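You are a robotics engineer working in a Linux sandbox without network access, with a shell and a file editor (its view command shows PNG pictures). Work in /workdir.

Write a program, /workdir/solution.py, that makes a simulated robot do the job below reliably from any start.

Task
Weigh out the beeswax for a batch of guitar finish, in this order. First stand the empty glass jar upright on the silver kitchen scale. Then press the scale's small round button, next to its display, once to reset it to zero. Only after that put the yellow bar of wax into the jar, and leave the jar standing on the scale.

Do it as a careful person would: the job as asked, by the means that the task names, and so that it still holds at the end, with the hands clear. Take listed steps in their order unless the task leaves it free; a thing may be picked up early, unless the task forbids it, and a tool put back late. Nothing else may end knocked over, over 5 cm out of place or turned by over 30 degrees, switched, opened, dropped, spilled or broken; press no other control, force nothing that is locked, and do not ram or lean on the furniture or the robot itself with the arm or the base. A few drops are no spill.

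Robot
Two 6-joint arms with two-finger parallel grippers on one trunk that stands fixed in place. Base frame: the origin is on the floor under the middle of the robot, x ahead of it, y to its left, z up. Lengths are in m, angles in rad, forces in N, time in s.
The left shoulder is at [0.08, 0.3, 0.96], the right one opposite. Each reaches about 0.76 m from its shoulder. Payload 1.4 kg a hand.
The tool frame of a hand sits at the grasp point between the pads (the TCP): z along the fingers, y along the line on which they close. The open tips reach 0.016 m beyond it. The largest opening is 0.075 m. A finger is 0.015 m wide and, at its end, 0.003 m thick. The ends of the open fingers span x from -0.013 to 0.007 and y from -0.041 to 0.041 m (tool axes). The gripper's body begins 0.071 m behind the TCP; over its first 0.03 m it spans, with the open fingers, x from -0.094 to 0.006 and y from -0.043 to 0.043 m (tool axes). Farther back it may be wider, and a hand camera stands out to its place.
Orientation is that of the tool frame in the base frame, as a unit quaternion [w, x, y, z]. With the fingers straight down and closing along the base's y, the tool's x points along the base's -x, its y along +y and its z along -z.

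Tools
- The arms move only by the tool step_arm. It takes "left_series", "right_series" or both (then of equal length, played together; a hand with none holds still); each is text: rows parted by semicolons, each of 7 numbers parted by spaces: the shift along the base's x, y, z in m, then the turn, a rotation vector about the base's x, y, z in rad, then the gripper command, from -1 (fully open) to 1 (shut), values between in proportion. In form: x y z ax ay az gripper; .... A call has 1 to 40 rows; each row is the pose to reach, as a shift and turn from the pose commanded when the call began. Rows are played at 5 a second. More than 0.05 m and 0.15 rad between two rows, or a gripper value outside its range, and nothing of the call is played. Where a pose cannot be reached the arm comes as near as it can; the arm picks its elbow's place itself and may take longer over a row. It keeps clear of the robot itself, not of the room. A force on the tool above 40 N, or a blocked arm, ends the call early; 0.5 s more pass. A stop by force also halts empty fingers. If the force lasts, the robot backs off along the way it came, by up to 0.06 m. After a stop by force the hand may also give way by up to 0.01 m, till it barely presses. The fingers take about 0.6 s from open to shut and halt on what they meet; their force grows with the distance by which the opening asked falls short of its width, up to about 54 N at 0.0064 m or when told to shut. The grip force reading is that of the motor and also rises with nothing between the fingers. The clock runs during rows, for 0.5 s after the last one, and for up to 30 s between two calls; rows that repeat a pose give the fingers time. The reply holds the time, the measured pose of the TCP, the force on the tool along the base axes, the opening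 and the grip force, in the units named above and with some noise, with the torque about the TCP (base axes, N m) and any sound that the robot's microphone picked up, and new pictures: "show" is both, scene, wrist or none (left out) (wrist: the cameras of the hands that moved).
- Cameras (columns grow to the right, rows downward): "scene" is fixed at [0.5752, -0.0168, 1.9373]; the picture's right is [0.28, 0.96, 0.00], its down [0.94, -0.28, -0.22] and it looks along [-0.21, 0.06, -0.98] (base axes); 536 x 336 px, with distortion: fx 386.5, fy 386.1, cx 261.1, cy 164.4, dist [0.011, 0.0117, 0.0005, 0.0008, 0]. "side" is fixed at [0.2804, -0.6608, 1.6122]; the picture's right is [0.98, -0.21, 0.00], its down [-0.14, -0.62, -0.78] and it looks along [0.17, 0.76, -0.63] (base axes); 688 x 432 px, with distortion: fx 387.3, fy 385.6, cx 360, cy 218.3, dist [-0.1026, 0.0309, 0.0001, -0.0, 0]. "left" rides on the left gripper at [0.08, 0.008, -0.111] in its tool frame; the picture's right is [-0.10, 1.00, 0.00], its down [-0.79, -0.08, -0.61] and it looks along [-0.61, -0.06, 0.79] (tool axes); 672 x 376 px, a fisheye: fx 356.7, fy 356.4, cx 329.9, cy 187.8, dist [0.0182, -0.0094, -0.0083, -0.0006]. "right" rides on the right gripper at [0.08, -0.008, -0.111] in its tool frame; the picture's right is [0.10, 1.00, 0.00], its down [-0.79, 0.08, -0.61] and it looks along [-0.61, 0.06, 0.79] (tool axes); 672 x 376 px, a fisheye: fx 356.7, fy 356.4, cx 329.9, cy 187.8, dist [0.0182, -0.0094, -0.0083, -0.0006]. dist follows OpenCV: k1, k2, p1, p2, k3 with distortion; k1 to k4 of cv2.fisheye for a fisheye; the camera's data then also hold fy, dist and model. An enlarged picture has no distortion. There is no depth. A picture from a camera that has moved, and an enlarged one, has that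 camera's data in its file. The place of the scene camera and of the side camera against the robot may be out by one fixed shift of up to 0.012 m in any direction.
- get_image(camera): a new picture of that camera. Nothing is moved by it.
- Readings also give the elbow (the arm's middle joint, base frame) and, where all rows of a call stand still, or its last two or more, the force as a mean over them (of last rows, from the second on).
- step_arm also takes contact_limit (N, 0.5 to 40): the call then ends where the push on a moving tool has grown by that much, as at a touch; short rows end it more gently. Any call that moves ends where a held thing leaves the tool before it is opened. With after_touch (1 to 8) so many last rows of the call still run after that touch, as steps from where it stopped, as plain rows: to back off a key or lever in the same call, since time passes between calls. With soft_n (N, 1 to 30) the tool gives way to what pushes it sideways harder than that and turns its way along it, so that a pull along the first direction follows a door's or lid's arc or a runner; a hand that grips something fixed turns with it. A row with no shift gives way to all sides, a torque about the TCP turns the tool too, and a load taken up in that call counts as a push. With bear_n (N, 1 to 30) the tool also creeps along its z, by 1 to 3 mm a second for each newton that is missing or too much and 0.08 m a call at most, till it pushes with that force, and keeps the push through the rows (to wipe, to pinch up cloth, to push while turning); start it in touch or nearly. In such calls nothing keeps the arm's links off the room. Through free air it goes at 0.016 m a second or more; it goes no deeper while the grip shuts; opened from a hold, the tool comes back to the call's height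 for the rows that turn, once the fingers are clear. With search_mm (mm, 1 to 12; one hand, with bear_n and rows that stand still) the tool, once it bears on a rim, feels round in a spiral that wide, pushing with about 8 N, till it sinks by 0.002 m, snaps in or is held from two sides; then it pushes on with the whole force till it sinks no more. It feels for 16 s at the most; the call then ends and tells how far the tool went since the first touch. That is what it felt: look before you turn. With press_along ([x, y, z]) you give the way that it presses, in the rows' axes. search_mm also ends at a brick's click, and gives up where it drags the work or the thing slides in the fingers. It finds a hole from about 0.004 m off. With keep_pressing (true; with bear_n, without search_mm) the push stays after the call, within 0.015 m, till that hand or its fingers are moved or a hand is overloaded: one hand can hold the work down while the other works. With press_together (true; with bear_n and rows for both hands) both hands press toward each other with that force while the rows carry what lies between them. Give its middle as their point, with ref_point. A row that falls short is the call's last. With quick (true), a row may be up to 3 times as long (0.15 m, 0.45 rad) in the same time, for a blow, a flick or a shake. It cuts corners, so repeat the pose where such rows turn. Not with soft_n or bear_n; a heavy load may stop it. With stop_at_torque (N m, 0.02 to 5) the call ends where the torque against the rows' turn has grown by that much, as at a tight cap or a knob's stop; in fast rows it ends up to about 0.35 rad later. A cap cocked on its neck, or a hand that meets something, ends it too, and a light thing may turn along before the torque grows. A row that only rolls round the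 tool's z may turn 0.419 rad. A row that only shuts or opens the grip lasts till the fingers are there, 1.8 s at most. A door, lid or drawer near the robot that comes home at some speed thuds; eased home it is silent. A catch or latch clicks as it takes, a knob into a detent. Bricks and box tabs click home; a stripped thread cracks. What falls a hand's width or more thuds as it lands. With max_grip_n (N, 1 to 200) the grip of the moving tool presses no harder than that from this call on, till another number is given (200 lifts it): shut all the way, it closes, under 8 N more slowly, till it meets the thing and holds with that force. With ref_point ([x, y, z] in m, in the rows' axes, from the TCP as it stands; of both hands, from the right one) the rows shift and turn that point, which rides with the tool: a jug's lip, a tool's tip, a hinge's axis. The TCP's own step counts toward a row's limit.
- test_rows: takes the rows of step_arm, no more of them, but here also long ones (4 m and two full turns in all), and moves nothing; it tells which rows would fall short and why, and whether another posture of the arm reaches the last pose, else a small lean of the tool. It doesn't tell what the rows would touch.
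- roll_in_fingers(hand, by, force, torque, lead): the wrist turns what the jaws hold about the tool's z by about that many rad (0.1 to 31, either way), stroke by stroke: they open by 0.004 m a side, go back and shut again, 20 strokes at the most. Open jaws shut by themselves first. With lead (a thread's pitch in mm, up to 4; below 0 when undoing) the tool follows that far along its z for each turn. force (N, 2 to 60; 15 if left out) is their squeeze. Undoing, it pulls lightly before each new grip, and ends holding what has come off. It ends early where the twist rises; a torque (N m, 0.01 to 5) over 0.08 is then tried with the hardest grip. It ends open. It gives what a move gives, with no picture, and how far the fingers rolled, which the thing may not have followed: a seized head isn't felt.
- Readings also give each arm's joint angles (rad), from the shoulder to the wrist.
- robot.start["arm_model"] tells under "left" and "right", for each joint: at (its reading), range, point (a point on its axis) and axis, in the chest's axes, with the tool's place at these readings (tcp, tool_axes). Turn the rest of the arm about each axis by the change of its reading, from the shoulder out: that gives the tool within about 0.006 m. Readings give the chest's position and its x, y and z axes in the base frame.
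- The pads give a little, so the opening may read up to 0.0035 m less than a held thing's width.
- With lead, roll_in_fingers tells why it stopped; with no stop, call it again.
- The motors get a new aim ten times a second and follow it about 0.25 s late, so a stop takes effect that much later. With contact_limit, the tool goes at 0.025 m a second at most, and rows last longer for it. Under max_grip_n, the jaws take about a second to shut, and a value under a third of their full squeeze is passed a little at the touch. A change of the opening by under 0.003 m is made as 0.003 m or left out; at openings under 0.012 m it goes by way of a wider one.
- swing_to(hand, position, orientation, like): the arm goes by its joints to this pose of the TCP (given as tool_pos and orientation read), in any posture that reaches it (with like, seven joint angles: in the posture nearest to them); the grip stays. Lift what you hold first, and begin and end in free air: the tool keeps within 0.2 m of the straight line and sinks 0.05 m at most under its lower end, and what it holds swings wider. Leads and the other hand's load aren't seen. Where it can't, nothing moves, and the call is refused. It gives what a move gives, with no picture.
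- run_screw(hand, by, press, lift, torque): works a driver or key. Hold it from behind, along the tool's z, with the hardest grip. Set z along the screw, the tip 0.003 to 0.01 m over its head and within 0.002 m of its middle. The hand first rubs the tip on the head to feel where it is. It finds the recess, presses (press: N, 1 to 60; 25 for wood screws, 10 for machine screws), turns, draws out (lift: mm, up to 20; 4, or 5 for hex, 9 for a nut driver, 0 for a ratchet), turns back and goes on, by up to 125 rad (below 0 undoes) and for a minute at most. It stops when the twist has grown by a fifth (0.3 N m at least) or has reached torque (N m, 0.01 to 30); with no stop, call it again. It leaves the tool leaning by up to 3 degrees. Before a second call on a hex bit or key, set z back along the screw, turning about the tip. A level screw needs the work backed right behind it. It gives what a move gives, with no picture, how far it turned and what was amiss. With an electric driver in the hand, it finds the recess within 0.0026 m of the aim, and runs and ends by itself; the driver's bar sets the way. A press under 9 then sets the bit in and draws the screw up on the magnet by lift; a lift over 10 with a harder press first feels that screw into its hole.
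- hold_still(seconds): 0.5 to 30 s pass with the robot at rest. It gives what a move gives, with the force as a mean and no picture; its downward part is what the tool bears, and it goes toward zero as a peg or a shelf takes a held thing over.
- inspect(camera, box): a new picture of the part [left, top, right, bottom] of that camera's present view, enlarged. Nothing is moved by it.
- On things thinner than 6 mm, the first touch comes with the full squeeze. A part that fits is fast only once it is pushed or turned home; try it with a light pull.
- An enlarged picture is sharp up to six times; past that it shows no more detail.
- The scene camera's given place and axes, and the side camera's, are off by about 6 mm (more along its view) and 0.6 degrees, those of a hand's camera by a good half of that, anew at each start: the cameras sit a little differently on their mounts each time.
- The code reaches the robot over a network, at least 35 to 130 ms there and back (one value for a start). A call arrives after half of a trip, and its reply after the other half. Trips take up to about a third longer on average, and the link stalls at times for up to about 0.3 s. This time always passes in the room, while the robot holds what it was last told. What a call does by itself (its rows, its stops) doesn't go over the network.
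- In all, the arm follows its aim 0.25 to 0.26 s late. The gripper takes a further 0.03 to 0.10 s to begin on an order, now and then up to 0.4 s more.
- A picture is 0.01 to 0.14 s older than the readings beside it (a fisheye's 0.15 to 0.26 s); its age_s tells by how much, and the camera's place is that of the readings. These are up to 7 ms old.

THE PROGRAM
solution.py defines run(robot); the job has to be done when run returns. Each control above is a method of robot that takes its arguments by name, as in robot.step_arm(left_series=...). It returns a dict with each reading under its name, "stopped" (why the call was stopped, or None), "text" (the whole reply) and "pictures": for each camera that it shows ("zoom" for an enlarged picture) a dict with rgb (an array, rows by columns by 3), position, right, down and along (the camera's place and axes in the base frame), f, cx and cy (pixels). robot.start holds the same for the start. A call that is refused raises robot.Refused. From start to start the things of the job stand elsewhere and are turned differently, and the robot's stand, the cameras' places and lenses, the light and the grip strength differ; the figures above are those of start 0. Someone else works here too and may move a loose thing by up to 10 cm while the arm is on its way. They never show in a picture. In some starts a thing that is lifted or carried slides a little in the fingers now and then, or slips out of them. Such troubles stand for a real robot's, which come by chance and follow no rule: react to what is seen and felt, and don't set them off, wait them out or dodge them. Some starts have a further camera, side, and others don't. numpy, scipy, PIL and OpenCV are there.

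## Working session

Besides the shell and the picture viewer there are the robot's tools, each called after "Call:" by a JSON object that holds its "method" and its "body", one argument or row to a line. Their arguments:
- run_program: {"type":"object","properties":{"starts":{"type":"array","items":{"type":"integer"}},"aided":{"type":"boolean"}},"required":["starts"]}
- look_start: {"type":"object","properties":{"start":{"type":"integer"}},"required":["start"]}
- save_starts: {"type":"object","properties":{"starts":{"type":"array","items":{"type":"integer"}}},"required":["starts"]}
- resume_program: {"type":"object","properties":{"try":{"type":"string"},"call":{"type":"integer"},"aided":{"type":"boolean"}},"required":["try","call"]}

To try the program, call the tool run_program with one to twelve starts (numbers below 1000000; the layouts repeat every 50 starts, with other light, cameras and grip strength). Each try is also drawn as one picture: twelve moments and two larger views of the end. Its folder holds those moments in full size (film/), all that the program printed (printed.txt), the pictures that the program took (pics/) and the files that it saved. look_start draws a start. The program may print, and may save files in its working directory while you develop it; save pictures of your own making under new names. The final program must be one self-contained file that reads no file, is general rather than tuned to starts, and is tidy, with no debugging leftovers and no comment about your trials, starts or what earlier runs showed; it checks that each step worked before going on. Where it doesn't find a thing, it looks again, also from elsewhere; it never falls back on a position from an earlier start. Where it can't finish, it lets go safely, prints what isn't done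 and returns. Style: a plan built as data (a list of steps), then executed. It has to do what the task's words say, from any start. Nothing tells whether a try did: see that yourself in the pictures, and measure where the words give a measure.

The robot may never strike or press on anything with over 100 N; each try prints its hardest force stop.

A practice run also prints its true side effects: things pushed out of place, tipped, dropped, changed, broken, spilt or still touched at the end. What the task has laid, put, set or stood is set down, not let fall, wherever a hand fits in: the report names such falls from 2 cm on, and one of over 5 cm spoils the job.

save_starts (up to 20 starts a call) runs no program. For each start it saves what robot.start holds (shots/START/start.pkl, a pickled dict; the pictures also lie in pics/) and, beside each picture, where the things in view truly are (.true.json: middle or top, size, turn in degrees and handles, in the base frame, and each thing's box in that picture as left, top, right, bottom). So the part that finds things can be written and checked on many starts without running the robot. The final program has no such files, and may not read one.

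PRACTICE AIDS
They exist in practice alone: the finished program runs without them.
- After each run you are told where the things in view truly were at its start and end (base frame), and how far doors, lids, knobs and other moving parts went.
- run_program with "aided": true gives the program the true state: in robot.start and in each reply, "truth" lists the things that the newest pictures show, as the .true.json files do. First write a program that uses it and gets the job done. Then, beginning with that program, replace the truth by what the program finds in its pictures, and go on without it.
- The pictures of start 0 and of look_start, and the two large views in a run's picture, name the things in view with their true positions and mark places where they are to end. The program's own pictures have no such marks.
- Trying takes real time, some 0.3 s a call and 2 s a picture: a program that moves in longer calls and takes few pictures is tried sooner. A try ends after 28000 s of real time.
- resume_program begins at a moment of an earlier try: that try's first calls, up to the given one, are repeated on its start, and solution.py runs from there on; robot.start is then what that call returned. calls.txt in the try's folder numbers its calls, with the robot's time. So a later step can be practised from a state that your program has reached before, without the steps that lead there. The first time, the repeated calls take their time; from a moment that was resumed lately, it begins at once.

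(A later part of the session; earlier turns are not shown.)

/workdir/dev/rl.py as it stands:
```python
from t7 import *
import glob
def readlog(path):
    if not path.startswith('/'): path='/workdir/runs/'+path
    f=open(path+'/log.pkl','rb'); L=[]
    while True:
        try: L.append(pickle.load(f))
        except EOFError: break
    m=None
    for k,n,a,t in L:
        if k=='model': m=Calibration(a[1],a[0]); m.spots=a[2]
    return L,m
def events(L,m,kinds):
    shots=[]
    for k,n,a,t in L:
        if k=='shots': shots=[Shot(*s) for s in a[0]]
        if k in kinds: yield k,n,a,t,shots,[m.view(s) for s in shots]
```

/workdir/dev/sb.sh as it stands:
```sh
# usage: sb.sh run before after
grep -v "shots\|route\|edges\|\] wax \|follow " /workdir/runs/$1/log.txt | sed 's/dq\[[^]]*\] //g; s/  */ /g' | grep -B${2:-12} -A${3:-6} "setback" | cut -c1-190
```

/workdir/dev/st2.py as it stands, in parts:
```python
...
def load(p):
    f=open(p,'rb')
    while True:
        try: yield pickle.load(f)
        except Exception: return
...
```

Call:
{"method": "run_program", "body": {
  "starts": [51,53,55,57,60,62,68,77,79,113,119,126],
  "aided": true
}}

```text
start 51: the program ran to its end; ended at 324 s after 421 calls; force stops 0; side effects: none; picture: runs/016_start51/film.png
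truly, at the start (base frame, m): brush jar middle [0.53, 0.27, 0.955], turned 108.0 degrees; kitchen scale middle [0.543, -0.14, 0.909], turned -113.0 degrees; kitchen scale tare button middle [0.442, -0.157, 0.919], slid to -0.0 (shut 0.0, open 0.002); beeswax bar middle [0.487, -0.304, 0.912], turned 176.0 degrees; try square middle [0.662, 0.433, 0.908], turned -88.0 degrees; eraser middle [0.65, 0.3, 0.906], turned -70.0 degrees; pencil middle [0.63, 0.157, 0.904], turned -82.0 degrees
truly, at the end (base frame, m): brush jar middle [0.552, -0.133, 0.973], turned 116.0 degrees; kitchen scale middle [0.543, -0.14, 0.909], turned -113.0 degrees; kitchen scale tare button middle [0.442, -0.157, 0.919], slid to -0.0 (shut 0.0, open 0.002); beeswax bar middle [0.546, -0.133, 0.957], turned -179.0 degrees
truly, parts that move: kitchen scale tare button slides from 0 (shut) to 2 (open) mm: -0 at the start, -0 to 2 on the way, -0 at the end; bevel tongue turns from 0 (shut) to 175 (open) degrees: 9 at the start, 9 to 9 on the way, 9 at the end; bevel locking knob turns from 0 (shut) to 120 (open) degrees: 0 at the start, 0 to 0 on the way, 0 at the end
Setback (stand the jar on the scale): a move ended early (stopped in row 11 (left hand): the held thing left the tool; the commanded pose is now the measured one)
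Setback (stand the jar on the scale): a move ended early (stopped in row 8 (left hand): the held thing left the tool; the commanded pose is now the measured one)
Setback (stand the jar on the scale): a move ended early (stopped in row 12 (right hand): the held thing left the tool; the commanded pose is now the measured one)
Done: the jar stands on the zeroed scale, with the wax in it.

start 53: the program ran to its end; ended at 347 s after 439 calls; force stops 0; side effects: none; picture: runs/016_start53/film.png
truly, at the start (base frame, m): brush jar middle [0.573, 0.175, 0.955], turned 106.0 degrees; kitchen scale middle [0.62, -0.05, 0.909], turned -90.0 degrees; kitchen scale tare button middle [0.534, -0.105, 0.919], slid to -0.0 (shut 0.0, open 0.002); beeswax bar middle [0.634, -0.214, 0.912], turned 66.0 degrees; try square middle [0.762, 0.433, 0.908], turned -88.0 degrees; eraser middle [0.75, 0.3, 0.906], turned -70.0 degrees; pencil middle [0.73, 0.157, 0.904], turned -82.0 degrees
truly, at the end (base frame, m): brush jar middle [0.605, -0.058, 0.973], turned 78.0 degrees; kitchen scale middle [0.62, -0.05, 0.909], turned -90.0 degrees; kitchen scale tare button middle [0.534, -0.105, 0.919], slid to -0.0 (shut 0.0, open 0.002); beeswax bar middle [0.607, -0.053, 0.957], turned -101.0 degrees
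truly, parts that move: kitchen scale tare button slides from 0 (shut) to 2 (open) mm: -0 at the start, -0 to 1.8 on the way, -0 at the end; bevel locking knob turns from 0 (shut) to 120 (open) degrees: 0 at the start, 0 to 0 on the way, 0 at the end; bevel tongue turns from 0 (shut) to 175 (open) degrees: 9 at the start, 9 to 9 on the way, 9 at the end
Done: the jar stands on the zeroed scale, with the wax in it.

start 55: the program ran to its end; ended at 264 s after 332 calls; force stops 0; side effects: none; picture: runs/016_start55/film.png
truly, at the start (base frame, m): brush jar middle [0.374, 0.236, 0.955], turned -35.0 degrees; kitchen scale middle [0.441, -0.061, 0.909], turned -57.0 degrees; kitchen scale tare button middle [0.399, -0.154, 0.919], slid to -0.0 (shut 0.0, open 0.002); beeswax bar middle [0.497, -0.352, 0.912], turned -135.0 degrees; try square middle [0.662, 0.433, 0.908], turned -88.0 degrees; eraser middle [0.65, 0.3, 0.906], turned -70.0 degrees; pencil middle [0.63, 0.157, 0.904], turned -82.0 degrees
truly, at the end (base frame, m): brush jar middle [0.442, -0.061, 0.973], turned -50.0 degrees; kitchen scale middle [0.441, -0.061, 0.909], turned -57.0 degrees; kitchen scale tare button middle [0.399, -0.154, 0.919], slid to -0.0 (shut 0.0, open 0.002); beeswax bar middle [0.44, -0.059, 0.957], turned 150.0 degrees
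truly, parts that move: kitchen scale tare button slides from 0 (shut) to 2 (open) mm: -0 at the start, -0 to 2 on the way, -0 at the end
Done: the jar stands on the zeroed scale, with the wax in it.

start 57: the program ran to its end; ended at 262 s after 343 calls; force stops 0; side effects: none; picture: runs/016_start57/film.png
truly, at the start (base frame, m): brush jar middle [0.561, 0.352, 0.955], turned 47.0 degrees; kitchen scale middle [0.458, 0.047, 0.909], turned -49.0 degrees; kitchen scale tare button middle [0.43, -0.051, 0.919], slid to -0.0 (shut 0.0, open 0.002); beeswax bar middle [0.641, -0.147, 0.912], turned -16.0 degrees; pencil middle [0.68, 0.257, 0.904], turned -82.0 degrees; eraser middle [0.7, 0.4, 0.906], turned -70.0 degrees; try square middle [0.712, 0.533, 0.908], turned -88.0 degrees
truly, at the end (base frame, m): brush jar middle [0.46, 0.046, 0.973], turned 46.0 degrees; kitchen scale middle [0.458, 0.047, 0.909], turned -48.0 degrees; kitchen scale tare button middle [0.43, -0.051, 0.919], slid to -0.0 (shut 0.0, open 0.002); beeswax bar middle [0.459, 0.044, 0.957], turned 67.0 degrees
truly, parts that move: kitchen scale tare button slides from 0 (shut) to 2 (open) mm: -0 at the start, -0 to 2 on the way, -0 at the end
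Done: the jar stands on the zeroed scale, with the wax in it.

start 60: the program ran to its end; ended at 290 s after 375 calls; force stops 0; side effects: none; picture: runs/016_start60/film.png
truly, at the start (base frame, m): brush jar middle [0.484, 0.204, 0.955], turned -154.0 degrees; kitchen scale middle [0.57, -0.1, 0.909], turned -90.0 degrees; kitchen scale tare button middle [0.484, -0.155, 0.919], slid to -0.0 (shut 0.0, open 0.002); beeswax bar middle [0.525, -0.248, 0.912], turned 70.0 degrees; try square middle [0.712, 0.383, 0.908], turned -88.0 degrees; eraser middle [0.7, 0.25, 0.906], turned -70.0 degrees; pencil middle [0.68, 0.107, 0.904], turned -82.0 degrees
truly, at the end (base frame, m): brush jar middle [0.563, -0.098, 0.973], turned -166.0 degrees; kitchen scale middle [0.57, -0.1, 0.909], turned -90.0 degrees; kitchen scale tare button middle [0.484, -0.155, 0.919], slid to -0.0 (shut 0.0, open 0.002); beeswax bar middle [0.564, -0.097, 0.957], turned -100.0 degrees
truly, parts that move: kitchen scale tare button slides from 0 (shut) to 2 (open) mm: -0 at the start, -0 to 1.9 on the way, -0 at the end
Setback (stand the wax on end): the wax has been moved
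Done: the jar stands on the zeroed scale, with the wax in it.

start 62: the program ran to its end; ended at 337 s after 384 calls; force stops 0; side effects: none; picture: runs/016_start62/film.png
truly, at the start (base frame, m): brush jar middle [0.372, 0.197, 0.955], turned -158.0 degrees; kitchen scale middle [0.498, 0.004, 0.909], turned -95.0 degrees; kitchen scale tare button middle [0.408, -0.044, 0.919], slid to -0.0 (shut 0.0, open 0.002); beeswax bar middle [0.386, -0.196, 0.912], turned -38.0 degrees; pencil middle [0.63, 0.207, 0.904], turned -82.0 degrees; eraser middle [0.65, 0.35, 0.906], turned -70.0 degrees; try square middle [0.662, 0.483, 0.908], turned -88.0 degrees
truly, at the end (base frame, m): brush jar middle [0.503, 0.002, 0.973], turned -155.0 degrees; kitchen scale middle [0.498, 0.004, 0.909], turned -95.0 degrees; kitchen scale tare button middle [0.408, -0.044, 0.919], slid to -0.0 (shut 0.0, open 0.002); beeswax bar middle [0.506, 0.001, 0.957], turned 164.0 degrees
truly, parts that move: kitchen scale tare button slides from 0 (shut) to 2 (open) mm: -0 at the start, -0 to 2 on the way, -0 at the end; bevel tongue turns from 0 (shut) to 175 (open) degrees: 9 at the start, 9 to 9 on the way, 9 at the end
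Setback (lower the wax into the jar): a move ended early (stopped in row 7 (right hand): the held thing left the tool; the commanded pose is now the measured one)
Done: the jar stands on the zeroed scale, with the wax in it.

start 68: the program ran to its end; ended at 282 s after 370 calls; force stops 0; side effects: none; picture: runs/016_start68/film.png
truly, at the start (base frame, m): brush jar middle [0.492, 0.261, 0.955], turned -140.0 degrees; kitchen scale middle [0.545, 0.01, 0.909], turned -88.0 degrees; kitchen scale tare button middle [0.461, -0.048, 0.919], slid to -0.0 (shut 0.0, open 0.002); beeswax bar middle [0.475, -0.199, 0.912], turned 23.0 degrees; pencil middle [0.73, 0.257, 0.904], turned -82.0 degrees
truly, at the end (base frame, m): brush jar middle [0.529, 0.012, 0.973], turned -174.0 degrees; kitchen scale middle [0.545, 0.01, 0.909], turned -88.0 degrees; kitchen scale tare button middle [0.461, -0.048, 0.919], slid to -0.0 (shut 0.0, open 0.002); beeswax bar middle [0.531, 0.014, 0.957], turned -118.0 degrees
truly, parts that move: kitchen scale tare button slides from 0 (shut) to 2 (open) mm: -0 at the start, -0 to 2 on the way, -0 at the end
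Done: the jar stands on the zeroed scale, with the wax in it.

start 77: the program ran to its end; ended at 285 s after 367 calls; force stops 0; side effects: none; picture: runs/016_start77/film.png
truly, at the start (base frame, m): brush jar middle [0.497, 0.233, 0.955], turned -155.0 degrees; kitchen scale middle [0.577, 0.04, 0.909], turned -83.0 degrees; kitchen scale tare button middle [0.499, -0.025, 0.919], slid to -0.0 (shut 0.0, open 0.002); beeswax bar middle [0.47, -0.172, 0.912], turned -91.0 degrees; pencil middle [0.68, 0.257, 0.904], turned -82.0 degrees; eraser middle [0.7, 0.4, 0.906], turned -70.0 degrees; try square middle [0.712, 0.533, 0.908], turned -88.0 degrees
truly, at the end (base frame, m): brush jar middle [0.553, 0.03, 0.973], turned -150.0 degrees; kitchen scale middle [0.577, 0.04, 0.909], turned -83.0 degrees; kitchen scale tare button middle [0.499, -0.025, 0.919], slid to -0.0 (shut 0.0, open 0.002); beeswax bar middle [0.548, 0.031, 0.957], turned -179.0 degrees
truly, parts that move: kitchen scale tare button slides from 0 (shut) to 2 (open) mm: -0 at the start, -0 to 2 on the way, -0 at the end
Done: the jar stands on the zeroed scale, with the wax in it.

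start 79: the program ran to its end; ended at 271 s after 353 calls; force stops 0; side effects: none; picture: runs/016_start79/film.png
truly, at the start (base frame, m): brush jar middle [0.593, 0.376, 0.955], turned 175.0 degrees; kitchen scale middle [0.515, 0.05, 0.909], turned -73.0 degrees; kitchen scale tare button middle [0.449, -0.028, 0.919], slid to -0.0 (shut 0.0, open 0.002); beeswax bar middle [0.625, -0.263, 0.912], turned 138.0 degrees; pencil middle [0.73, 0.257, 0.904], turned -82.0 degrees
truly, at the end (base frame, m): brush jar middle [0.51, 0.047, 0.973], turned 172.0 degrees; kitchen scale middle [0.515, 0.05, 0.909], turned -73.0 degrees; kitchen scale tare button middle [0.449, -0.028, 0.919], slid to -0.0 (shut 0.0, open 0.002); beeswax bar middle [0.51, 0.05, 0.957], turned 93.0 degrees
truly, parts that move: kitchen scale tare button slides from 0 (shut) to 2 (open) mm: -0 at the start, -0 to 2 on the way, -0 at the end
Done: the jar stands on the zeroed scale, with the wax in it.

start 113: the program ran to its end; ended at 449 s after 563 calls; force stops 0; side effects: none; picture: runs/016_start113/film.png
truly, at the start (base frame, m): brush jar middle [0.644, 0.277, 0.955], turned -171.0 degrees; kitchen scale middle [0.568, 0.017, 0.909], turned -94.0 degrees; kitchen scale tare button middle [0.478, -0.032, 0.919], slid to -0.0 (shut 0.0, open 0.002); beeswax bar middle [0.624, -0.345, 0.912], turned -138.0 degrees; try square middle [0.762, 0.433, 0.908], turned -88.0 degrees; eraser middle [0.75, 0.3, 0.906], turned -70.0 degrees; pencil middle [0.73, 0.157, 0.904], turned -82.0 degrees
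truly, at the end (base frame, m): brush jar middle [0.545, 0.011, 0.973], turned 170.0 degrees; kitchen scale middle [0.568, 0.017, 0.909], turned -94.0 degrees; kitchen scale tare button middle [0.478, -0.032, 0.919], slid to -0.0 (shut 0.0, open 0.002); beeswax bar middle [0.546, 0.012, 0.957], turned -38.0 degrees
truly, parts that move: kitchen scale tare button slides from 0 (shut) to 2 (open) mm: -0 at the start, -0 to 2 on the way, -0 at the end; bevel tongue turns from 0 (shut) to 175 (open) degrees: 9 at the start, 9 to 9 on the way, 9 at the end
Setback (zero the scale): a move ended early (row 1 (row 1: the arm would meet the other arm; short by 0.003 m and 0.0 rad))
Setback (draw back): a move ended early (row 1 (row 1: joint 4 at its end (1 is at the shoulder); short by 0.012 m and 0.052 rad))
Setback (lower the wax into the jar): a move ended early (stopped in row 1 (right hand): the held thing left the tool; the commanded pose is now the measured one)
Setback (lower the wax into the jar): a move ended early (stopped in row 8 (right hand): the held thing left the tool; the commanded pose is now the measured one)
Done: the jar stands on the zeroed scale, with the wax in it.

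start 119: the program ran to its end; ended at 277 s after 378 calls; force stops 0; side effects: none; picture: runs/016_start119/film.png
truly, at the start (base frame, m): brush jar middle [0.544, 0.152, 0.955], turned 48.0 degrees; kitchen scale middle [0.504, -0.059, 0.909], turned -75.0 degrees; kitchen scale tare button middle [0.435, -0.134, 0.919], slid to -0.0 (shut 0.0, open 0.002); beeswax bar middle [0.532, -0.331, 0.912], turned -92.0 degrees; pencil middle [0.68, 0.207, 0.904], turned -82.0 degrees; try square middle [0.712, 0.483, 0.908], turned -88.0 degrees; eraser middle [0.7, 0.35, 0.906], turned -70.0 degrees
truly, at the end (base frame, m): brush jar middle [0.505, -0.058, 0.973], turned 31.0 degrees; kitchen scale middle [0.504, -0.059, 0.909], turned -75.0 degrees; kitchen scale tare button middle [0.435, -0.134, 0.919], slid to -0.0 (shut 0.0, open 0.002); beeswax bar middle [0.509, -0.058, 0.957], turned -159.0 degrees
truly, parts that move: kitchen scale tare button slides from 0 (shut) to 2 (open) mm: -0 at the start, -0 to 2 on the way, -0 at the end; bevel tongue turns from 0 (shut) to 175 (open) degrees: 9 at the start, 9 to 9 on the way, 9 at the end; bevel locking knob turns from 0 (shut) to 120 (open) degrees: 0 at the start, 0 to 0 on the way, 0 at the end
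Setback (stand the jar on the scale): the jar has been moved
Done: the jar stands on the zeroed scale, with the wax in it.

start 126: the program ran to its end; ended at 133 s after 180 calls; force stops 0; side effects: none; picture: runs/016_start126/film.png
truly, at the start (base frame, m): brush jar middle [0.597, 0.25, 0.955], turned 65.0 degrees; kitchen scale middle [0.562, -0.008, 0.909], turned -97.0 degrees; kitchen scale tare button middle [0.47, -0.052, 0.919], slid to -0.0 (shut 0.0, open 0.002); beeswax bar middle [0.401, -0.207, 0.912], turned 21.0 degrees; pencil middle [0.68, 0.207, 0.904], turned -82.0 degrees; try square middle [0.712, 0.483, 0.908], turned -88.0 degrees; eraser middle [0.7, 0.35, 0.906], turned -70.0 degrees
truly, at the end (base frame, m): brush jar middle [0.554, 0.003, 0.973], turned 44.0 degrees; kitchen scale middle [0.562, -0.008, 0.909], turned -97.0 degrees; kitchen scale tare button middle [0.47, -0.052, 0.919], slid to -0.0 (shut 0.0, open 0.002); beeswax bar middle [0.401, -0.207, 0.912], turned 21.0 degrees; pencil middle [0.68, 0.207, 0.904], turned -82.0 degrees; steel rule middle [0.87, 0.082, 0.901], turned -76.0 degrees; eraser middle [0.7, 0.35, 0.906], turned -70.0 degrees
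truly, parts that move: kitchen scale tare button slides from 0 (shut) to 2 (open) mm: -0 at the start, -0 to -0 on the way, -0 at the end; bevel tongue turns from 0 (shut) to 175 (open) degrees: 9 at the start, 9 to 9 on the way, 9 at the end
Setback (zero the scale): a move ended early (row 11 (row 11: the arm would meet the other arm; short by 0.005 m and 0.0 rad))
Setback (draw back): a move ended early (row 1 (row 1: the arm would meet the other arm; short by 0.004 m and 0.0 rad))
Setback (draw back): a move ended early (row 1 (row 1: the arm would meet the other arm; short by 0.004 m and 0.017 rad))
Setback (draw back): a move ended early (row 1 (row 1: the arm would meet the other arm; short by 0.005 m and 0.017 rad))
Setback (zero the scale): a move ended early (row 1 (row 1: the arm would meet the other arm; short by 0.017 m and 0.017 rad))
Setback (draw back): a move ended early (row 1 (row 1: the arm would meet the other arm; short by 0.005 m and 0.017 rad))
Setback (draw back): a move ended early (row 1 (row 1: the arm would meet the other arm; short by 0.005 m and 0.017 rad))
Setback (draw back): a move ended early (row 1 (row 1: the arm would meet the other arm; short by 0.006 m and 0.017 rad))
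Setback (zero the scale): a move ended early (row 1 (row 1: the arm would meet the other arm; short by 0.017 m and 0.035 rad))
Setback (draw back): a move ended early (row 1 (row 1: the arm would meet the other arm; short by 0.005 m and 0.017 rad))
Setback (draw back): a move ended early (row 1 (row 1: the arm would meet the other arm; short by 0.006 m and 0.017 rad))
Setback (draw back): a move ended early (row 1 (row 1: the arm would meet the other arm; short by 0.005 m and 0.017 rad))
Setback (let go): a move ended early (row 1 (row 1: the arm would meet the other arm; short by 0.006 m and 0.017 rad))
Not done: zero the scale; stand the wax on end; lower the wax into the jar
```

View /workdir/runs/016_start126/film.png

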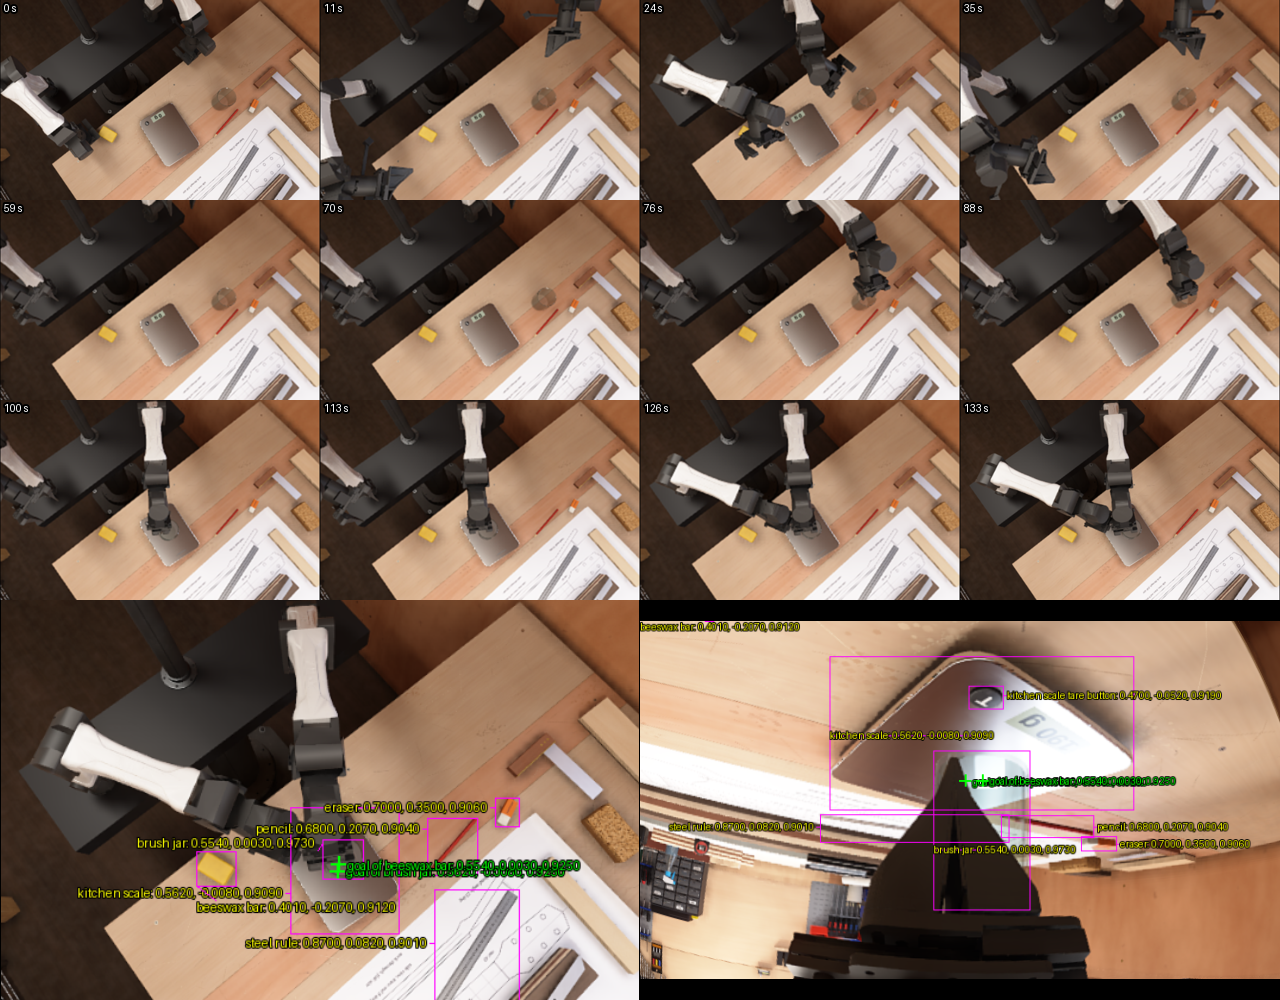

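```bash
cd /workdir && sh dev/sb.sh 016_start126 10 3 | head -50; echo; sh dev/sb.sh 016_start113 8 3 | head -70
```

```text
[149] call t=115.1 l n1 [ 520.8 -18.6 1036.8] F[ 6.4 -3.8 2.8] w25.6 g0.0 
[149] settle [-254.3 307.5 122.8 -0. -1.5 11.8]
[150] call t=115.9 l n1 [ 520.8 -18.6 1036.8] F[ 6.6 -4. 3.2] w25.6 g0.0 
[151] call t=116.8 l n2 [ 520.8 -18.6 1036.9] F[ 6.7 -4.1 2.9] w25.6 g0.0 
[155] spot scale 0.015 ok at [562.2 -9.3 918. ] moved [ 0. 0. 0. 0. 0. -0.] up 0.0 | err [ 0.2 -1.3 9. ] tilt 0 foot [0.9, 0.918]
[159] spot jar 0.015 ok at [546.6 -10.5 973. ] moved [-1. -0.7 -2.6 -0.3 -0. 15. ] up 0.0 | err [-0.4 -1.5 0. ] tilt 0 foot [0.918, 1.028]
[162] spot wax 0.015 ok at [ 400.2 -208.3 912.5] moved [ 0. -0.1 -0. -0. -0. -0.5] up 0.0 | err [-0.8 -1.3 0.5] tilt 0 foot [0.9, 0.925]
[166] inside []
[166] step zero the scale
[167] call t=122.8 r n11 [459.3 -70.2 976.8] F[-8. -7.2 -2.9] w0.0 g36.0 
[167] setback a move ended early (row 11 (row 11: the arm would meet the other arm; short by 0.005 m and 0.0 rad))
[168] call t=124.0 l n80 [ 530. -4. 1044.5] F[-3.1 3.4 -0.7] w25.6 g0.0 
[169] call t=124.8 l n80 [ 530.5 -4.5 1044.9] F[1.4 1.2 1.8] w25.6 g0.0 
[169] setback a move ended early (row 1 (row 1: the arm would meet the other arm; short by 0.004 m and 0.0 rad))
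[170] call t=125.6 l n11 [ 530.3 -4.3 1044.1] F[-1.5 4.3 -0.4] w25.2 g0.1 
[170] setback a move ended early (row 1 (row 1: the arm would meet the other arm; short by 0.004 m and 0.017 rad))
[171] call t=126.3 l n12 [ 530.3 -4.3 1044.1] F[-2.1 4.5 -0.3] w25.2 g0.1 
[171] setback a move ended early (row 1 (row 1: the arm would meet the other arm; short by 0.005 m and 0.017 rad))
[171] step zero the scale
[172] call t=127.2 r n1 [461.2 -71.6 976.9] F[-4.7 -5.2 -2.2] w0.0 g36.3 
[172] setback a move ended early (row 1 (row 1: the arm would meet the other arm; short by 0.017 m and 0.017 rad))
[173] call t=127.9 l n12 [ 530.3 -4.3 1044.1] F[-2.2 3.5 -1.5] w25.2 g0.1 
[173] setback a move ended early (row 1 (row 1: the arm would meet the other arm; short by 0.005 m and 0.017 rad))
[174] call t=128.7 l n12 [ 530.3 -4.3 1044.1] F[-2.7 4.7 -0.7] w25.2 g0.0 
[174] setback a move ended early (row 1 (row 1: the arm would meet the other arm; short by 0.005 m and 0.017 rad))
[175] call t=129.5 l n12 [ 530.3 -4.3 1044.1] F[-2.5 3.1 -0.9] w25.2 g0.0 
[175] setback a move ended early (row 1 (row 1: the arm would meet the other arm; short by 0.006 m and 0.017 rad))
[175] step zero the scale
[176] call t=130.3 r n1 [461.2 -71.6 976.9] F[-5.1 -5. -1.7] w0.0 g36.0 
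[176] setback a move ended early (row 1 (row 1: the arm would meet the other arm; short by 0.017 m and 0.035 rad))
[177] call t=131.1 l n12 [ 530.3 -4.3 1044.1] F[-2.2 2.7 -0.4] w25.2 g0.1 
[177] setback a move ended early (row 1 (row 1: the arm would meet the other arm; short by 0.005 m and 0.017 rad))
[178] call t=131.9 l n12 [ 530.3 -4.3 1044.1] F[-2.2 4.8 -0.7] w25.2 g0.1 
[178] setback a move ended early (row 1 (row 1: the arm would meet the other arm; short by 0.006 m and 0.017 rad))
[179] call t=132.6 l n12 [ 530.3 -4.3 1044.1] F[-3.2 4. -1.1] w25.2 g0.0 
[179] setback a move ended early (row 1 (row 1: the arm would meet the other arm; short by 0.005 m and 0.017 rad))
[180] call t=133.4 l n12 [ 530.3 -4.3 1044.1] F[-2.3 4.4 -0.8] w25.2 g0.1 
[180] setback a move ended early (row 1 (row 1: the arm would meet the other arm; short by 0.006 m and 0.017 rad))

[172] spot scale 0.015 ok at [570.8 16.5 918. ] moved [ 0.2 -1.8 0. 0. 0. -0.9] up 0.0 | err [ 2.8 -0.5 9. ] tilt 0 foot [0.9, 0.918]
[176] spot jar 0.015 ok at [548. 10.9 973. ] moved [-0.8 1.7 -3.1 0. 0.3 15.1] up 0.0 | err [ 2. -0.1 0. ] tilt 0 foot [0.918, 1.028]
[180] spot wax 0.015 ok at [ 626.6 -344.2 912.5] moved [ 0.1 0. 0. -0. -0. -0.1] up 0.0 | err [2.6 0.8 0.5] tilt 0 foot [0.9, 0.925]
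[184] inside []
[184] step zero the scale
[185] call t=135.4 r n12 [465.9 -36.5 986.6] F[-9.5 -7.3 -2.9] w0.0 g44.3 
[185] settle [ 5.6 10.5 0.1 0.6 -0.8 0.5]
[186] call t=136.2 r n2 [465.8 -36.2 986. ] F[-4.8 -4.6 -2.1] w0.0 g44.0 
[186] setback a move ended early (row 1 (row 1: the arm would meet the other arm; short by 0.003 m and 0.0 rad))
[187] call t=137.4 l n74 [ 527.2 -1.9 1072.7] F[-4.7 2.2 -1.4] w25.9 g0.0 
[188] call t=138.3 l n74 [ 530.4 -2.4 1069.5] F[-4.8 2.4 -1.2] w25.9 g0.2 
[189] call t=141.3 l n12 [ 271.8 267.6 1153.5] F[ 0.2 -2.3 -3.6] w25.9 g0.0 
--
[289] call t=220.1 r n3 [ 593.7 -337.5 960. ] F[8.5 3.5 1.8] w44.5 g34.0 
[289] settle [-0.6 1.2 -0.1 1. -0.5 -0.2]
[290] call t=220.9 r n1 [ 593.8 -337.2 960.1] F[6.9 1.9 0.7] w44.5 g33.5 
[290] settle [-0.7 0.4 -0.3 0.6 -0.5 -0.1]
[294] held wax ok at [ 600.5 -350.5 935.1] moved [-0.1 0. -0.2 -0.1 0.1 -0. ] up 0.9 | err [ 3.5 -0.5 -0.9] tilt 87 foot [0.9, 0.971]
[295] call t=223.1 r n4 [ 594.1 -337.3 960.3] F[8.3 2.8 0.8] w69.4 g0.0 {'max_grip_n': 35} 
[296] call t=228.6 r n24 [ 591.3 -327.5 1095.2] F[6.9 0.4 1.4] w69.4 g0.1 
[297] call t=229.4 r n21 [ 592.2 -327.2 1099.4] F[-4.5 -2.6 -3.4] w69.4 g0.1 
[297] setback a move ended early (row 1 (row 1: joint 4 at its end (1 is at the shoulder); short by 0.012 m and 0.052 rad))
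[298] call t=230.2 r n1 [ 586.1 -327.2 1088.3] F[11.5 3.5 5. ] w69.4 g0.0 
[299] call t=235.0 r n21 [ 248.9 -284.1 1176.8] F[0.1 1.2 2.9] w69.4 g0.2 
[299] settle [ 8.8 -0.8 2.8 -0.4 0.6 -3.6]
--
[336] call t=261.8 r n4 [ 598.8 -348.1 983.9] F[ 9.8 -2.2 1.8] w52.8 g0.2 
[336] settle [ 0.1 -0. -0.4 0.1 0. 0.1]
[337] call t=264.2 r n4 [ 598. -347.9 983.9] F[ 1.9 -0.8 0.9] w24.3 g32.7 {'max_grip_n': 35} 
[338] call t=266.2 r n7 [ 595.3 -347.5 1022.3] F[-5.1 0.5 -2.7] w25.0 g0.1 
[338] settle [ 2.4 -0.6 -2.3 0.2 0.5 0. ]
[342] held wax ok at [ 606. -342. 946.2] moved [ 9.5 5.4 -27.5 -0.4 3.4 0.5] up 2.8 | err [ 3. -3. 11.2] tilt 90 foot [0.9, 0.97]
[342] goal [550.7 12.1 960. ] (3.3, 0.0)
[343] call t=268.1 r n20 [ 596.7 -346.1 1024.6] F[-0.1 0.6 0.7] w0.6 g0.1 stopped in row 1 (right hand): the held thing left the tool; the commanded pose is now the measured one {'stopped in
[343] setback a move ended early (stopped in row 1 (right hand): the held thing left the tool; the commanded pose is now the measured one)
[344] call t=269.7 r n4 [ 596.7 -346.2 1024.6] F[ 0.1 -0.3 0.2] w45.1 g0.1 {'max_grip_n': 35} 
[345] call t=272.5 r n11 [ 595.5 -349. 1094.5] F[-8. 0.6 -4.7] w45.1 g0.0 
[346] call t=275.3 r n11 [ 260.1 -284.3 1179.3] F[ 1. -0.5 -1.6] w45.1 g0.1 
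--
[380] call t=302.2 r n4 [ 604.9 -339.9 982. ] F[ 6. -0.8 1.7] w53.1 g0.1 
[380] settle [ 0.4 0.5 1.3 0. -0.4 -0.2]
[381] call t=304.9 r n4 [ 605.4 -340.2 981.1] F[ 6.6 -0.8 1.3] w24.6 g31.7 {'max_grip_n': 35} 
[382] call t=306.9 r n7 [ 603. -340.4 1020.6] F[-6.1 0.8 -4.6] w24.6 g31.8 
[382] settle [ 2.1 -0.6 -3.5 0. 0.3 -0. ]
[386] held wax ok at [ 603.6 -338.3 975. ] moved [-0.3 -0. 2.7 0. -0.1 -0.2] up 0.2 | err [ 2.6 0.7 -0. ] tilt 90 foot [0.94, 1.01]
[386] goal [547.5 11.6 981. ] (8.3, 0.0)
[387] call t=309.9 r n20 [ 603.3 -231.2 1078.1] F[-9.4 -0.2 -5.6] w4.5 g0.1 stopped in row 8 (right hand): the held thing left the tool; the commanded pose is now the measured one {'stopped 
[387] setback a move ended early (stopped in row 8 (right hand): the held thing left the tool; the commanded pose is now the measured one)
[388] call t=312.0 r n7 [ 604.9 -340.1 1018.1] F[-6.4 1.4 -2.3] w0.0 g27.9 
[388] settle [ 0.4 -0.4 -7.3 0. 0.9 -0.2]
[389] call t=312.8 r n1 [ 605.2 -341. 1015.6] F[-3. 0.9 -0.8] w0.0 g28.2 
```

```bash
cd /workdir && sh dev/sb.sh 016_start51 12 8 | head -90; cat dev/r10.py
```

```text
[114] call t=83.4 l n4 [ 527.5 304.4 1024.5] F[-0.7 0. 1.1] w6.1 g29.9 {'max_grip_n': 35} 
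[115] call t=85.4 l n7 [ 521.3 303.9 1037.3] F[-1.8 0. -4.1] w6.1 g30.5 
[115] settle [ 6.8 -0. 22.5 -0. -3.4 -0. ]
[116] call t=86.5 l n3 [ 524.9 304.7 1046.1] F[-1. -0.8 -3.8] w5.8 g29.4 
[116] settle [ 2.9 -0.6 14. -0.2 -2.3 -0.1]
[117] call t=87.5 l n2 [ 526.8 304.9 1053.4] F[-2.6 -0.2 -6.2] w5.8 g29.9 
[117] settle [ 0.8 -0.1 6.9 -0.1 -1.3 0.1]
[118] call t=88.2 l n1 [ 526.9 304.6 1056.8] F[ 4.7 0.4 -1.1] w5.8 g29.7 
[118] settle [ 0.6 -0.8 3.6 -0.2 -0.7 -0.2]
[122] held jar ok at [532.3 271.2 985.3] moved [ 3.9 0.5 -1.9 0.6 0. -0. ] up 0.8 | err [-0.7 0.2 0.3] tilt 1 foot [0.93, 1.041]
[122] goal [ 541.8 -138.8 918. ] (2.2, 0.0)
[123] call t=93.0 l n21 [ 538.4 97.1 1084.2] F[-0.4 0.2 0.2] w0.0 g38.8 stopped in row 11 (left hand): the held thing left the tool; the commanded pose is now the measured one {'stopped in r
[123] setback a move ended early (stopped in row 11 (left hand): the held thing left the tool; the commanded pose is now the measured one)
[124] call t=94.5 l n4 [ 538.5 97.4 1084.2] F[ 0.2 0.2 -0.4] w25.9 g0.1 {'max_grip_n': 35} 
[125] call t=95.7 l n3 [ 538.2 98. 1096.5] F[-2.8 2.1 -3.8] w25.9 g0.1 
[126] call t=98.9 l n13 [ 262.8 281.3 1185. ] F[-0.4 -1.7 3. ] w25.9 g0.1 
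[126] settle [-1.6 0.2 -2.4 -0.2 0.5 0.1]
[127] call t=99.9 l n2 [ 262.8 281.3 1185. ] F[ 0. -1.6 0.5] w25.9 g0.0 
[131] spot scale 0.015 ok at [ 541.8 -138.8 918. ] moved [0. 0. 0. 0. 0. 0.1] up 0.0 | err [-1.3 1.3 9. ] tilt 0 foot [0.9, 0.918]
[135] spot jar 0.015 NO at [566.5 64.2 955. ] moved [ 17.5 -4.2 -56.5 -0.4 3.7 7.6] up 0.0 | err [ 14.5 -91.8 0. ] tilt 0 foot [0.9, 1.01]
[139] spot jar 0.12 ok at [551.2 157.2 955. ] moved [ 2.2 88.8 -56.5 -0.4 3.7 7.6] up 0.0 | err [-0.8 1.2 0. ] tilt 0 foot [0.9, 1.01]
--
[163] call t=113.5 l n4 [ 548.2 186.3 1026.1] F[2. 0. 1.3] w29.9 g0.1 
[163] settle [-0. -0.4 -1.2 0.2 0.1 0.1]
[164] call t=115.7 l n4 [ 548.3 186.2 1026.1] F[-0.3 0.7 0.7] w5.8 g30.6 {'max_grip_n': 35} 
[165] call t=117.7 l n7 [ 542.2 188.6 1040.5] F[-1.4 0.5 -4.3] w5.8 g30.9 
[165] settle [ 6.7 -1.7 21. -0.9 -3. 0. ]
[166] call t=118.8 l n3 [ 544.8 187.6 1051.2] F[-0.2 0.9 -3. ] w5.8 g30.1 
[166] settle [ 3.8 -1.2 10.5 -0.8 -2.1 0. ]
[167] call t=119.8 l n2 [ 547.7 187.3 1056.2] F[ 0.5 0.7 -3.8] w5.8 g30.2 
[167] settle [ 0.8 -0.4 5.7 -0.5 -1.2 -0. ]
[171] held jar ok at [551.8 156.8 983.8] moved [ 3.5 -1.5 -2.5 -0.6 -0.9 -0. ] up 0.2 | err [-1.2 0.8 -0.2] tilt 1 foot [0.929, 1.04]
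[171] goal [ 541.8 -138.8 918. ] (2.0, 0.0)
[172] call t=123.5 l n16 [ 554.1 45.2 1084. ] F[-0.4 0.9 0. ] w0.0 g38.5 stopped in row 8 (left hand): the held thing left the tool; the commanded pose is now the measured one {'stopped in r
[172] setback a move ended early (stopped in row 8 (left hand): the held thing left the tool; the commanded pose is now the measured one)
[173] call t=125.0 l n4 [ 554.3 45.7 1084.4] F[ 0.4 -0.1 0.3] w25.9 g0.1 {'max_grip_n': 35} 
[174] call t=126.2 l n3 [ 554.1 47.5 1098.3] F[-3.6 2.3 -3.6] w25.9 g0.1 
[175] call t=129.4 l n13 [ 263.1 282.9 1181.9] F[-0.7 -2.1 -1.6] w25.9 g0.0 
[175] settle [-1.9 -1.3 0.6 -0.1 0.1 0. ]
[176] call t=130.4 l n2 [ 263.1 282.9 1181.9] F[ 0.5 -1.4 0.1] w25.9 g0.0 
[180] spot scale 0.015 ok at [ 541.8 -139.5 918. ] moved [ 0. -0.8 0. 0. 0. 0.1] up 0.0 | err [-1.3 0.5 9. ] tilt 0 foot [0.9, 0.918]
[184] spot jar 0.015 NO at [575.7 10.2 955. ] moved [ 16.5 -4.2 -55.1 1.3 3.7 13.7] up 0.0 | err [ 14.7 -79.8 0. ] tilt 0 foot [0.9, 1.01]
[188] spot jar 0.12 ok at [559.9 90.5 955. ] moved [ 0.7 76.2 -55.1 1.3 3.7 13.7] up 0.0 | err [-1.1 0.5 0. ] tilt 0 foot [0.9, 1.01]
--
[214] call t=146.6 r n1 [ 568.8 62.3 1019.3] F[-3.2 -2.5 -1.3] w30.2 g0.1 
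[214] settle [ 0.1 0.9 -0.9 -0. -0. 0. ]
[215] call t=148.7 r n4 [ 569.2 64.1 1015.7] F[-1. -1.2 0.9] w6.8 g43.1 {'max_grip_n': 35} 
[216] call t=150.7 r n7 [ 565.1 60.7 1025.4] F[6.6 4.7 1.5] w6.8 g42.3 
[216] settle [ 3.8 2.9 26. 2.3 -3.1 0.1]
[217] call t=151.9 r n3 [ 567.9 63. 1038. ] F[ 2.2 0.9 -1.8] w6.8 g42.5 
[217] settle [ 0.9 0.4 13.7 1.2 -1.5 0. ]
[218] call t=153.1 r n2 [ 569.2 63.4 1046.2] F[10.2 8.2 1.6] w6.8 g42.1 
[218] settle [-0.1 -0.6 5.7 0.5 -0.7 -0. ]
[222] held jar ok at [558.8 89.9 987.7] moved [-1. -2. 5. 0. -0.3 0. ] up 1.0 | err [-1.2 0.9 5.7] tilt 1 foot [0.926, 1.038]
[222] goal [ 541.8 -139.5 918. ] (1.3, 0.0)
[223] call t=158.9 r n12 [ 558.4 -166.2 1056.4] F[-0.3 -0.7 -0.1] w0.0 g38.8 stopped in row 12 (right hand): the held thing left the tool; the commanded pose is now the measured one {'stoppe
[223] setback a move ended early (stopped in row 12 (right hand): the held thing left the tool; the commanded pose is now the measured one)
[224] call t=160.5 r n4 [ 558.4 -166.3 1056.4] F[-1.4 -0.3 -1.4] w25.9 g0.0 {'max_grip_n': 35} 
[225] call t=162.3 r n6 [ 558.1 -165.6 1091.9] F[-1.4 -1.2 -0.7] w25.9 g0.2 
[226] call t=164.9 r n10 [ 267.7 -281.3 1177.5] F[ 1.1 1.6 -3.4] w25.9 g0.1 
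[226] settle [-2.3 -1.8 0.7 -0.1 -0.1 0. ]
[227] call t=165.8 r n2 [ 267.7 -281.3 1177.5] F[ 0.5 1.3 -2.5] w25.9 g0.0 
[231] spot scale 0.015 ok at [ 541.8 -138.8 918. ] moved [ 0. 0.8 0. 0. 0. -0.3] up 0.0 | err [-1.3 1.3 9. ] tilt 0 foot [0.9, 0.918]
[235] spot jar 0.015 ok at [ 550.7 -132. 973. ] moved [ 3.5 0.8 -28. -1.4 1.2 0.4] up 0.0 | err [-1.3 1. 0. ] tilt 0 foot [0.918, 1.028]
[238] spot wax 0.015 ok at [ 486. -303.2 912.5] moved [ 0.1 0. -0. 0. -0. -0. ] up 0.0 | err [-1. 0.8 0.5] tilt 0 foot [0.9, 0.925]
import sys,pickle,numpy as np
f=open('/workdir/runs/'+sys.argv[1]+'/log.pkl','rb'); a0,a1=map(int,sys.argv[3:5]); name=dict(scale='kitchen scale',jar='brush jar',wax='beeswax bar')[sys.argv[2]]
while True:
    try: k,n,a,t=pickle.load(f)
    except EOFError: break
    if n>a1: break
    if k=='call' and n>=a0:
        h=list(a[1])[0]; v=t[name]; print(n,h[0],a[0][h+'_tool_pos'],a[0][h+'_grip_width'],'|',v['centre'],v['yaw'],v['tilt'],v['foot_top_z'],'| scale',t['kitchen scale']['centre'][:2],a[0].get('heard',''))
```

```bash
cd /workdir && grep -v "shots\|edges\|\] wax \|follow " runs/016_start126/log.txt | sed 's/  */ /g' | awk -F'[][]' '$2>=134 && $2<=151' | cut -c1-230; cat dev/r5.py; cat > dev/r11.py <<'E'
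import sys,pickle,numpy as np
np.set_printoptions(precision=3,suppress=True,linewidth=200)
f=open('/workdir/runs/'+sys.argv[1]+'/log.pkl','rb'); a0,a1=map(int,sys.argv[2:4])
while True:
    try: k,n,a,t=pickle.load(f)
    except EOFError: break
    if n>a1: break
    if k=='call' and n>=a0:
        h=list(a[1])[0]; print(n,h,len(a[1][h]),'read',a[0][h+'_joint angles'],'first',a[1][h][0],'last',a[1][h][-1],{k:v for k,v in a[0].items() if 'reach' in k})
E
python dev/r11.py 016_start126 139 147 | cut -c1-600
```

```text
[135] spot scale 0.015 ok at [562.2 -9.3 918. ] moved [0.2 0.3 0. 0. 0. 0.1] up 0.0 | err [ 0.2 -1.3 9. ] tilt 0 foot [0.9, 0.918]
[136] call t=102.2 l n3 [ 533.7 -27.9 1016.5] dq[ -3.6 33.9 -5.1 40.8 -11.3 -3.3] F[ 1.6 -1.2 -0.8] w5.4 g31.3 
[136] settle [ 0.4 -0.1 3. -0.3 -0.5 0.2]
[137] call t=103.0 l n1 [ 533.7 -28.6 1018.2] dq[ -3.5 27.8 7.4 30.6 -13.4 3.2] F[12.6 -8. 3.5] w5.4 g31.2 
[137] settle [ 0.4 0.3 1.2 0.2 -0.2 -0. ]
[141] held jar ok at [547.6 -10.2 975.6] moved [-5.8 6.4 3.9 0.6 -0.2 -0. ] up 0.3 | err [-0.4 -2.2 0.6] tilt 0 foot [0.92, 1.03]
[142] call t=107.0 l n4 [ 532.4 -26.7 1015.5] dq[ -5.1 30. 7.3 41.9 -14.7 1.5] F[ 0.1 0.3 -0.3] w25.6 g0.1 {'max_grip_n': 35} 
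[143] call t=109.5 l n14 [ 530. -26.9 1026.2] dq[ 0.7 186.6 -237.9 177.1 -5.5 -0.3] F[ 7.2 -4.9 1.3] w25.6 g0.0 
[143] route [ 2.642 2.405 6.601 9.103 14. 14. 14. 14. ]
[144] call t=110.3 l n17 [ 528.4 -25.9 1025.5] dq[ 678. 1402.8 -1175.5 -243. 287.4 325.6] F[-2. 1.6 -1.4] w25.6 g0.1 
[144] settle [-261.4 316.1 134.3 -0. -2.8 14.3]
[145] call t=112.1 l n8 [ 526.4 -19.7 1035. ] dq[ 739.4 1325. -944.8 -344.4 310.8 338. ] F[ 1.2 -0.2 -2.1] w25.6 g0.1 
[145] settle [-258.7 309.9 125.3 -0.3 -2.6 12.4]
[146] call t=112.8 l n1 [ 520.9 -18.4 1038.6] dq[ 752. 1248.2 -790.5 -430.4 327.6 342.1] F[ 7.4 -4.6 2.7] w25.6 g0.1 
[146] settle [-254.6 307.3 121. -0.1 -1.8 12.1]
[147] call t=113.6 l n1 [ 520.8 -18.6 1036.9] dq[ 756.7 1231.5 -740.2 -458.1 337.5 345.2] F[ 6.2 -4.3 3.3] w25.6 g0.1 
[147] settle [-254.3 307.4 122.7 0. -1.4 11.8]
[148] call t=114.3 l n1 [ 520.8 -18.6 1036.8] dq[ 756.3 1235.8 -748.5 -452.2 336.5 345.2] F[ 5.4 -4. 2.8] w25.6 g0.1 
[148] settle [-254.3 307.5 122.8 -0. -1.5 11.8]
[149] call t=115.1 l n1 [ 520.8 -18.6 1036.8] dq[ 756.3 1235.8 -748.5 -452.2 336.6 345.3] F[ 6.4 -3.8 2.8] w25.6 g0.0 
[149] settle [-254.3 307.5 122.8 -0. -1.5 11.8]
[150] call t=115.9 l n1 [ 520.8 -18.6 1036.8] dq[ 756.4 1235.8 -748.5 -452.2 336.7 345.3] F[ 6.6 -4. 3.2] w25.6 g0.0 
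[151] call t=116.8 l n2 [ 520.8 -18.6 1036.9] dq[ 756.4 1236.2 -749.8 -451.4 336.7 345.3] F[ 6.7 -4.1 2.9] w25.6 g0.0 
from rl import *
L,m=readlog(sys.argv[1]); a0,a1=map(int,sys.argv[2:4]); ref=None
np.set_printoptions(formatter={'float':lambda v:f'{v:6.1f}'})
for k,n,a,t in L:
    if k=='call' and a0<=n<=a1:
        for h,o in a[1].items():
            q=np.array(a[0][h+'_joint angles'])[[0,1,3,4,5,6]]; r=solve(h,read_pose(a[0],h))[0]
            if ref is not None: print(n,len(o),'d order',1000*(o[-1]-ref[0])[1:4],'d read',1000*(q-ref[1])[1:4],'read-order',1000*(q-o[-1])[1:4],'cart',(1000*difference(frames(h,o[-1])[-1],read_pose(a[0],h)))[[0,1,2,4]],'F',np.array(a[0][h+'_wrist_force']),'dt %.1f'%(a[0]['clock']-ref[2]))
            ref=o[-1],q,a[0]['clock']
142 left 4 read [0.611, 0.733, 0.0, 0.822, 0.826, 1.595, 0.009] first [0.617 0.705 0.811 0.788 1.611 0.008] last [0.617 0.705 0.811 0.788 1.611 0.008] {'left hand out of reach, approached as far as the arm can': "row 1 (row 1: the arm can't take that pose from this posture; short by 0.0 m and 0.07 rad)"}
143 left 14 read [0.613, 0.939, 0.0, 0.361, 1.148, 1.587, 0.01] first [0.616 0.711 0.813 0.797 1.607 0.008] last [0.611 0.742 0.619 0.961 1.594 0.01 ] {'left hand out of reach, approached as far as the arm can': "row 9 (row 9: the arm can't take that pose from this posture; short by 0.006 m and 0.0 rad)"}
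144 left 17 read [0.611, 0.956, 0.0, 0.325, 1.18, 1.587, 0.01] first [0.612 0.891 0.411 1.118 1.588 0.009] last [-0.066 -0.455  1.516  1.414  1.3   -0.316] {'left hand out of reach, approached as far as the arm can': "row 1 (row 1: the arm can't take that pose from this posture; short by 0.018 m and 0.07 rad)"}
145 left 8 read [0.611, 0.958, 0.0, 0.278, 1.222, 1.613, 0.03] first [-0.073 -0.448  1.488  1.428  1.3   -0.315] last [-0.128 -0.397  1.285  1.536  1.304 -0.308] {'left hand out of reach, approached as far as the arm can': "row 6 (row 6: the arm can't take that pose from this posture; short by 0.006 m and 0.017 rad)"}
146 left 1 read [0.618, 0.826, 0.0, 0.527, 1.094, 1.623, 0.033] first [-0.135 -0.425  1.319  1.524  1.295 -0.308] last [-0.135 -0.425  1.319  1.524  1.295 -0.308] {}
147 left 1 read [0.62, 0.798, 0.0, 0.59, 1.052, 1.63, 0.037] first [-0.137 -0.438  1.335  1.508  1.292 -0.308] last [-0.137 -0.438  1.335  1.508  1.292 -0.308] {}
```

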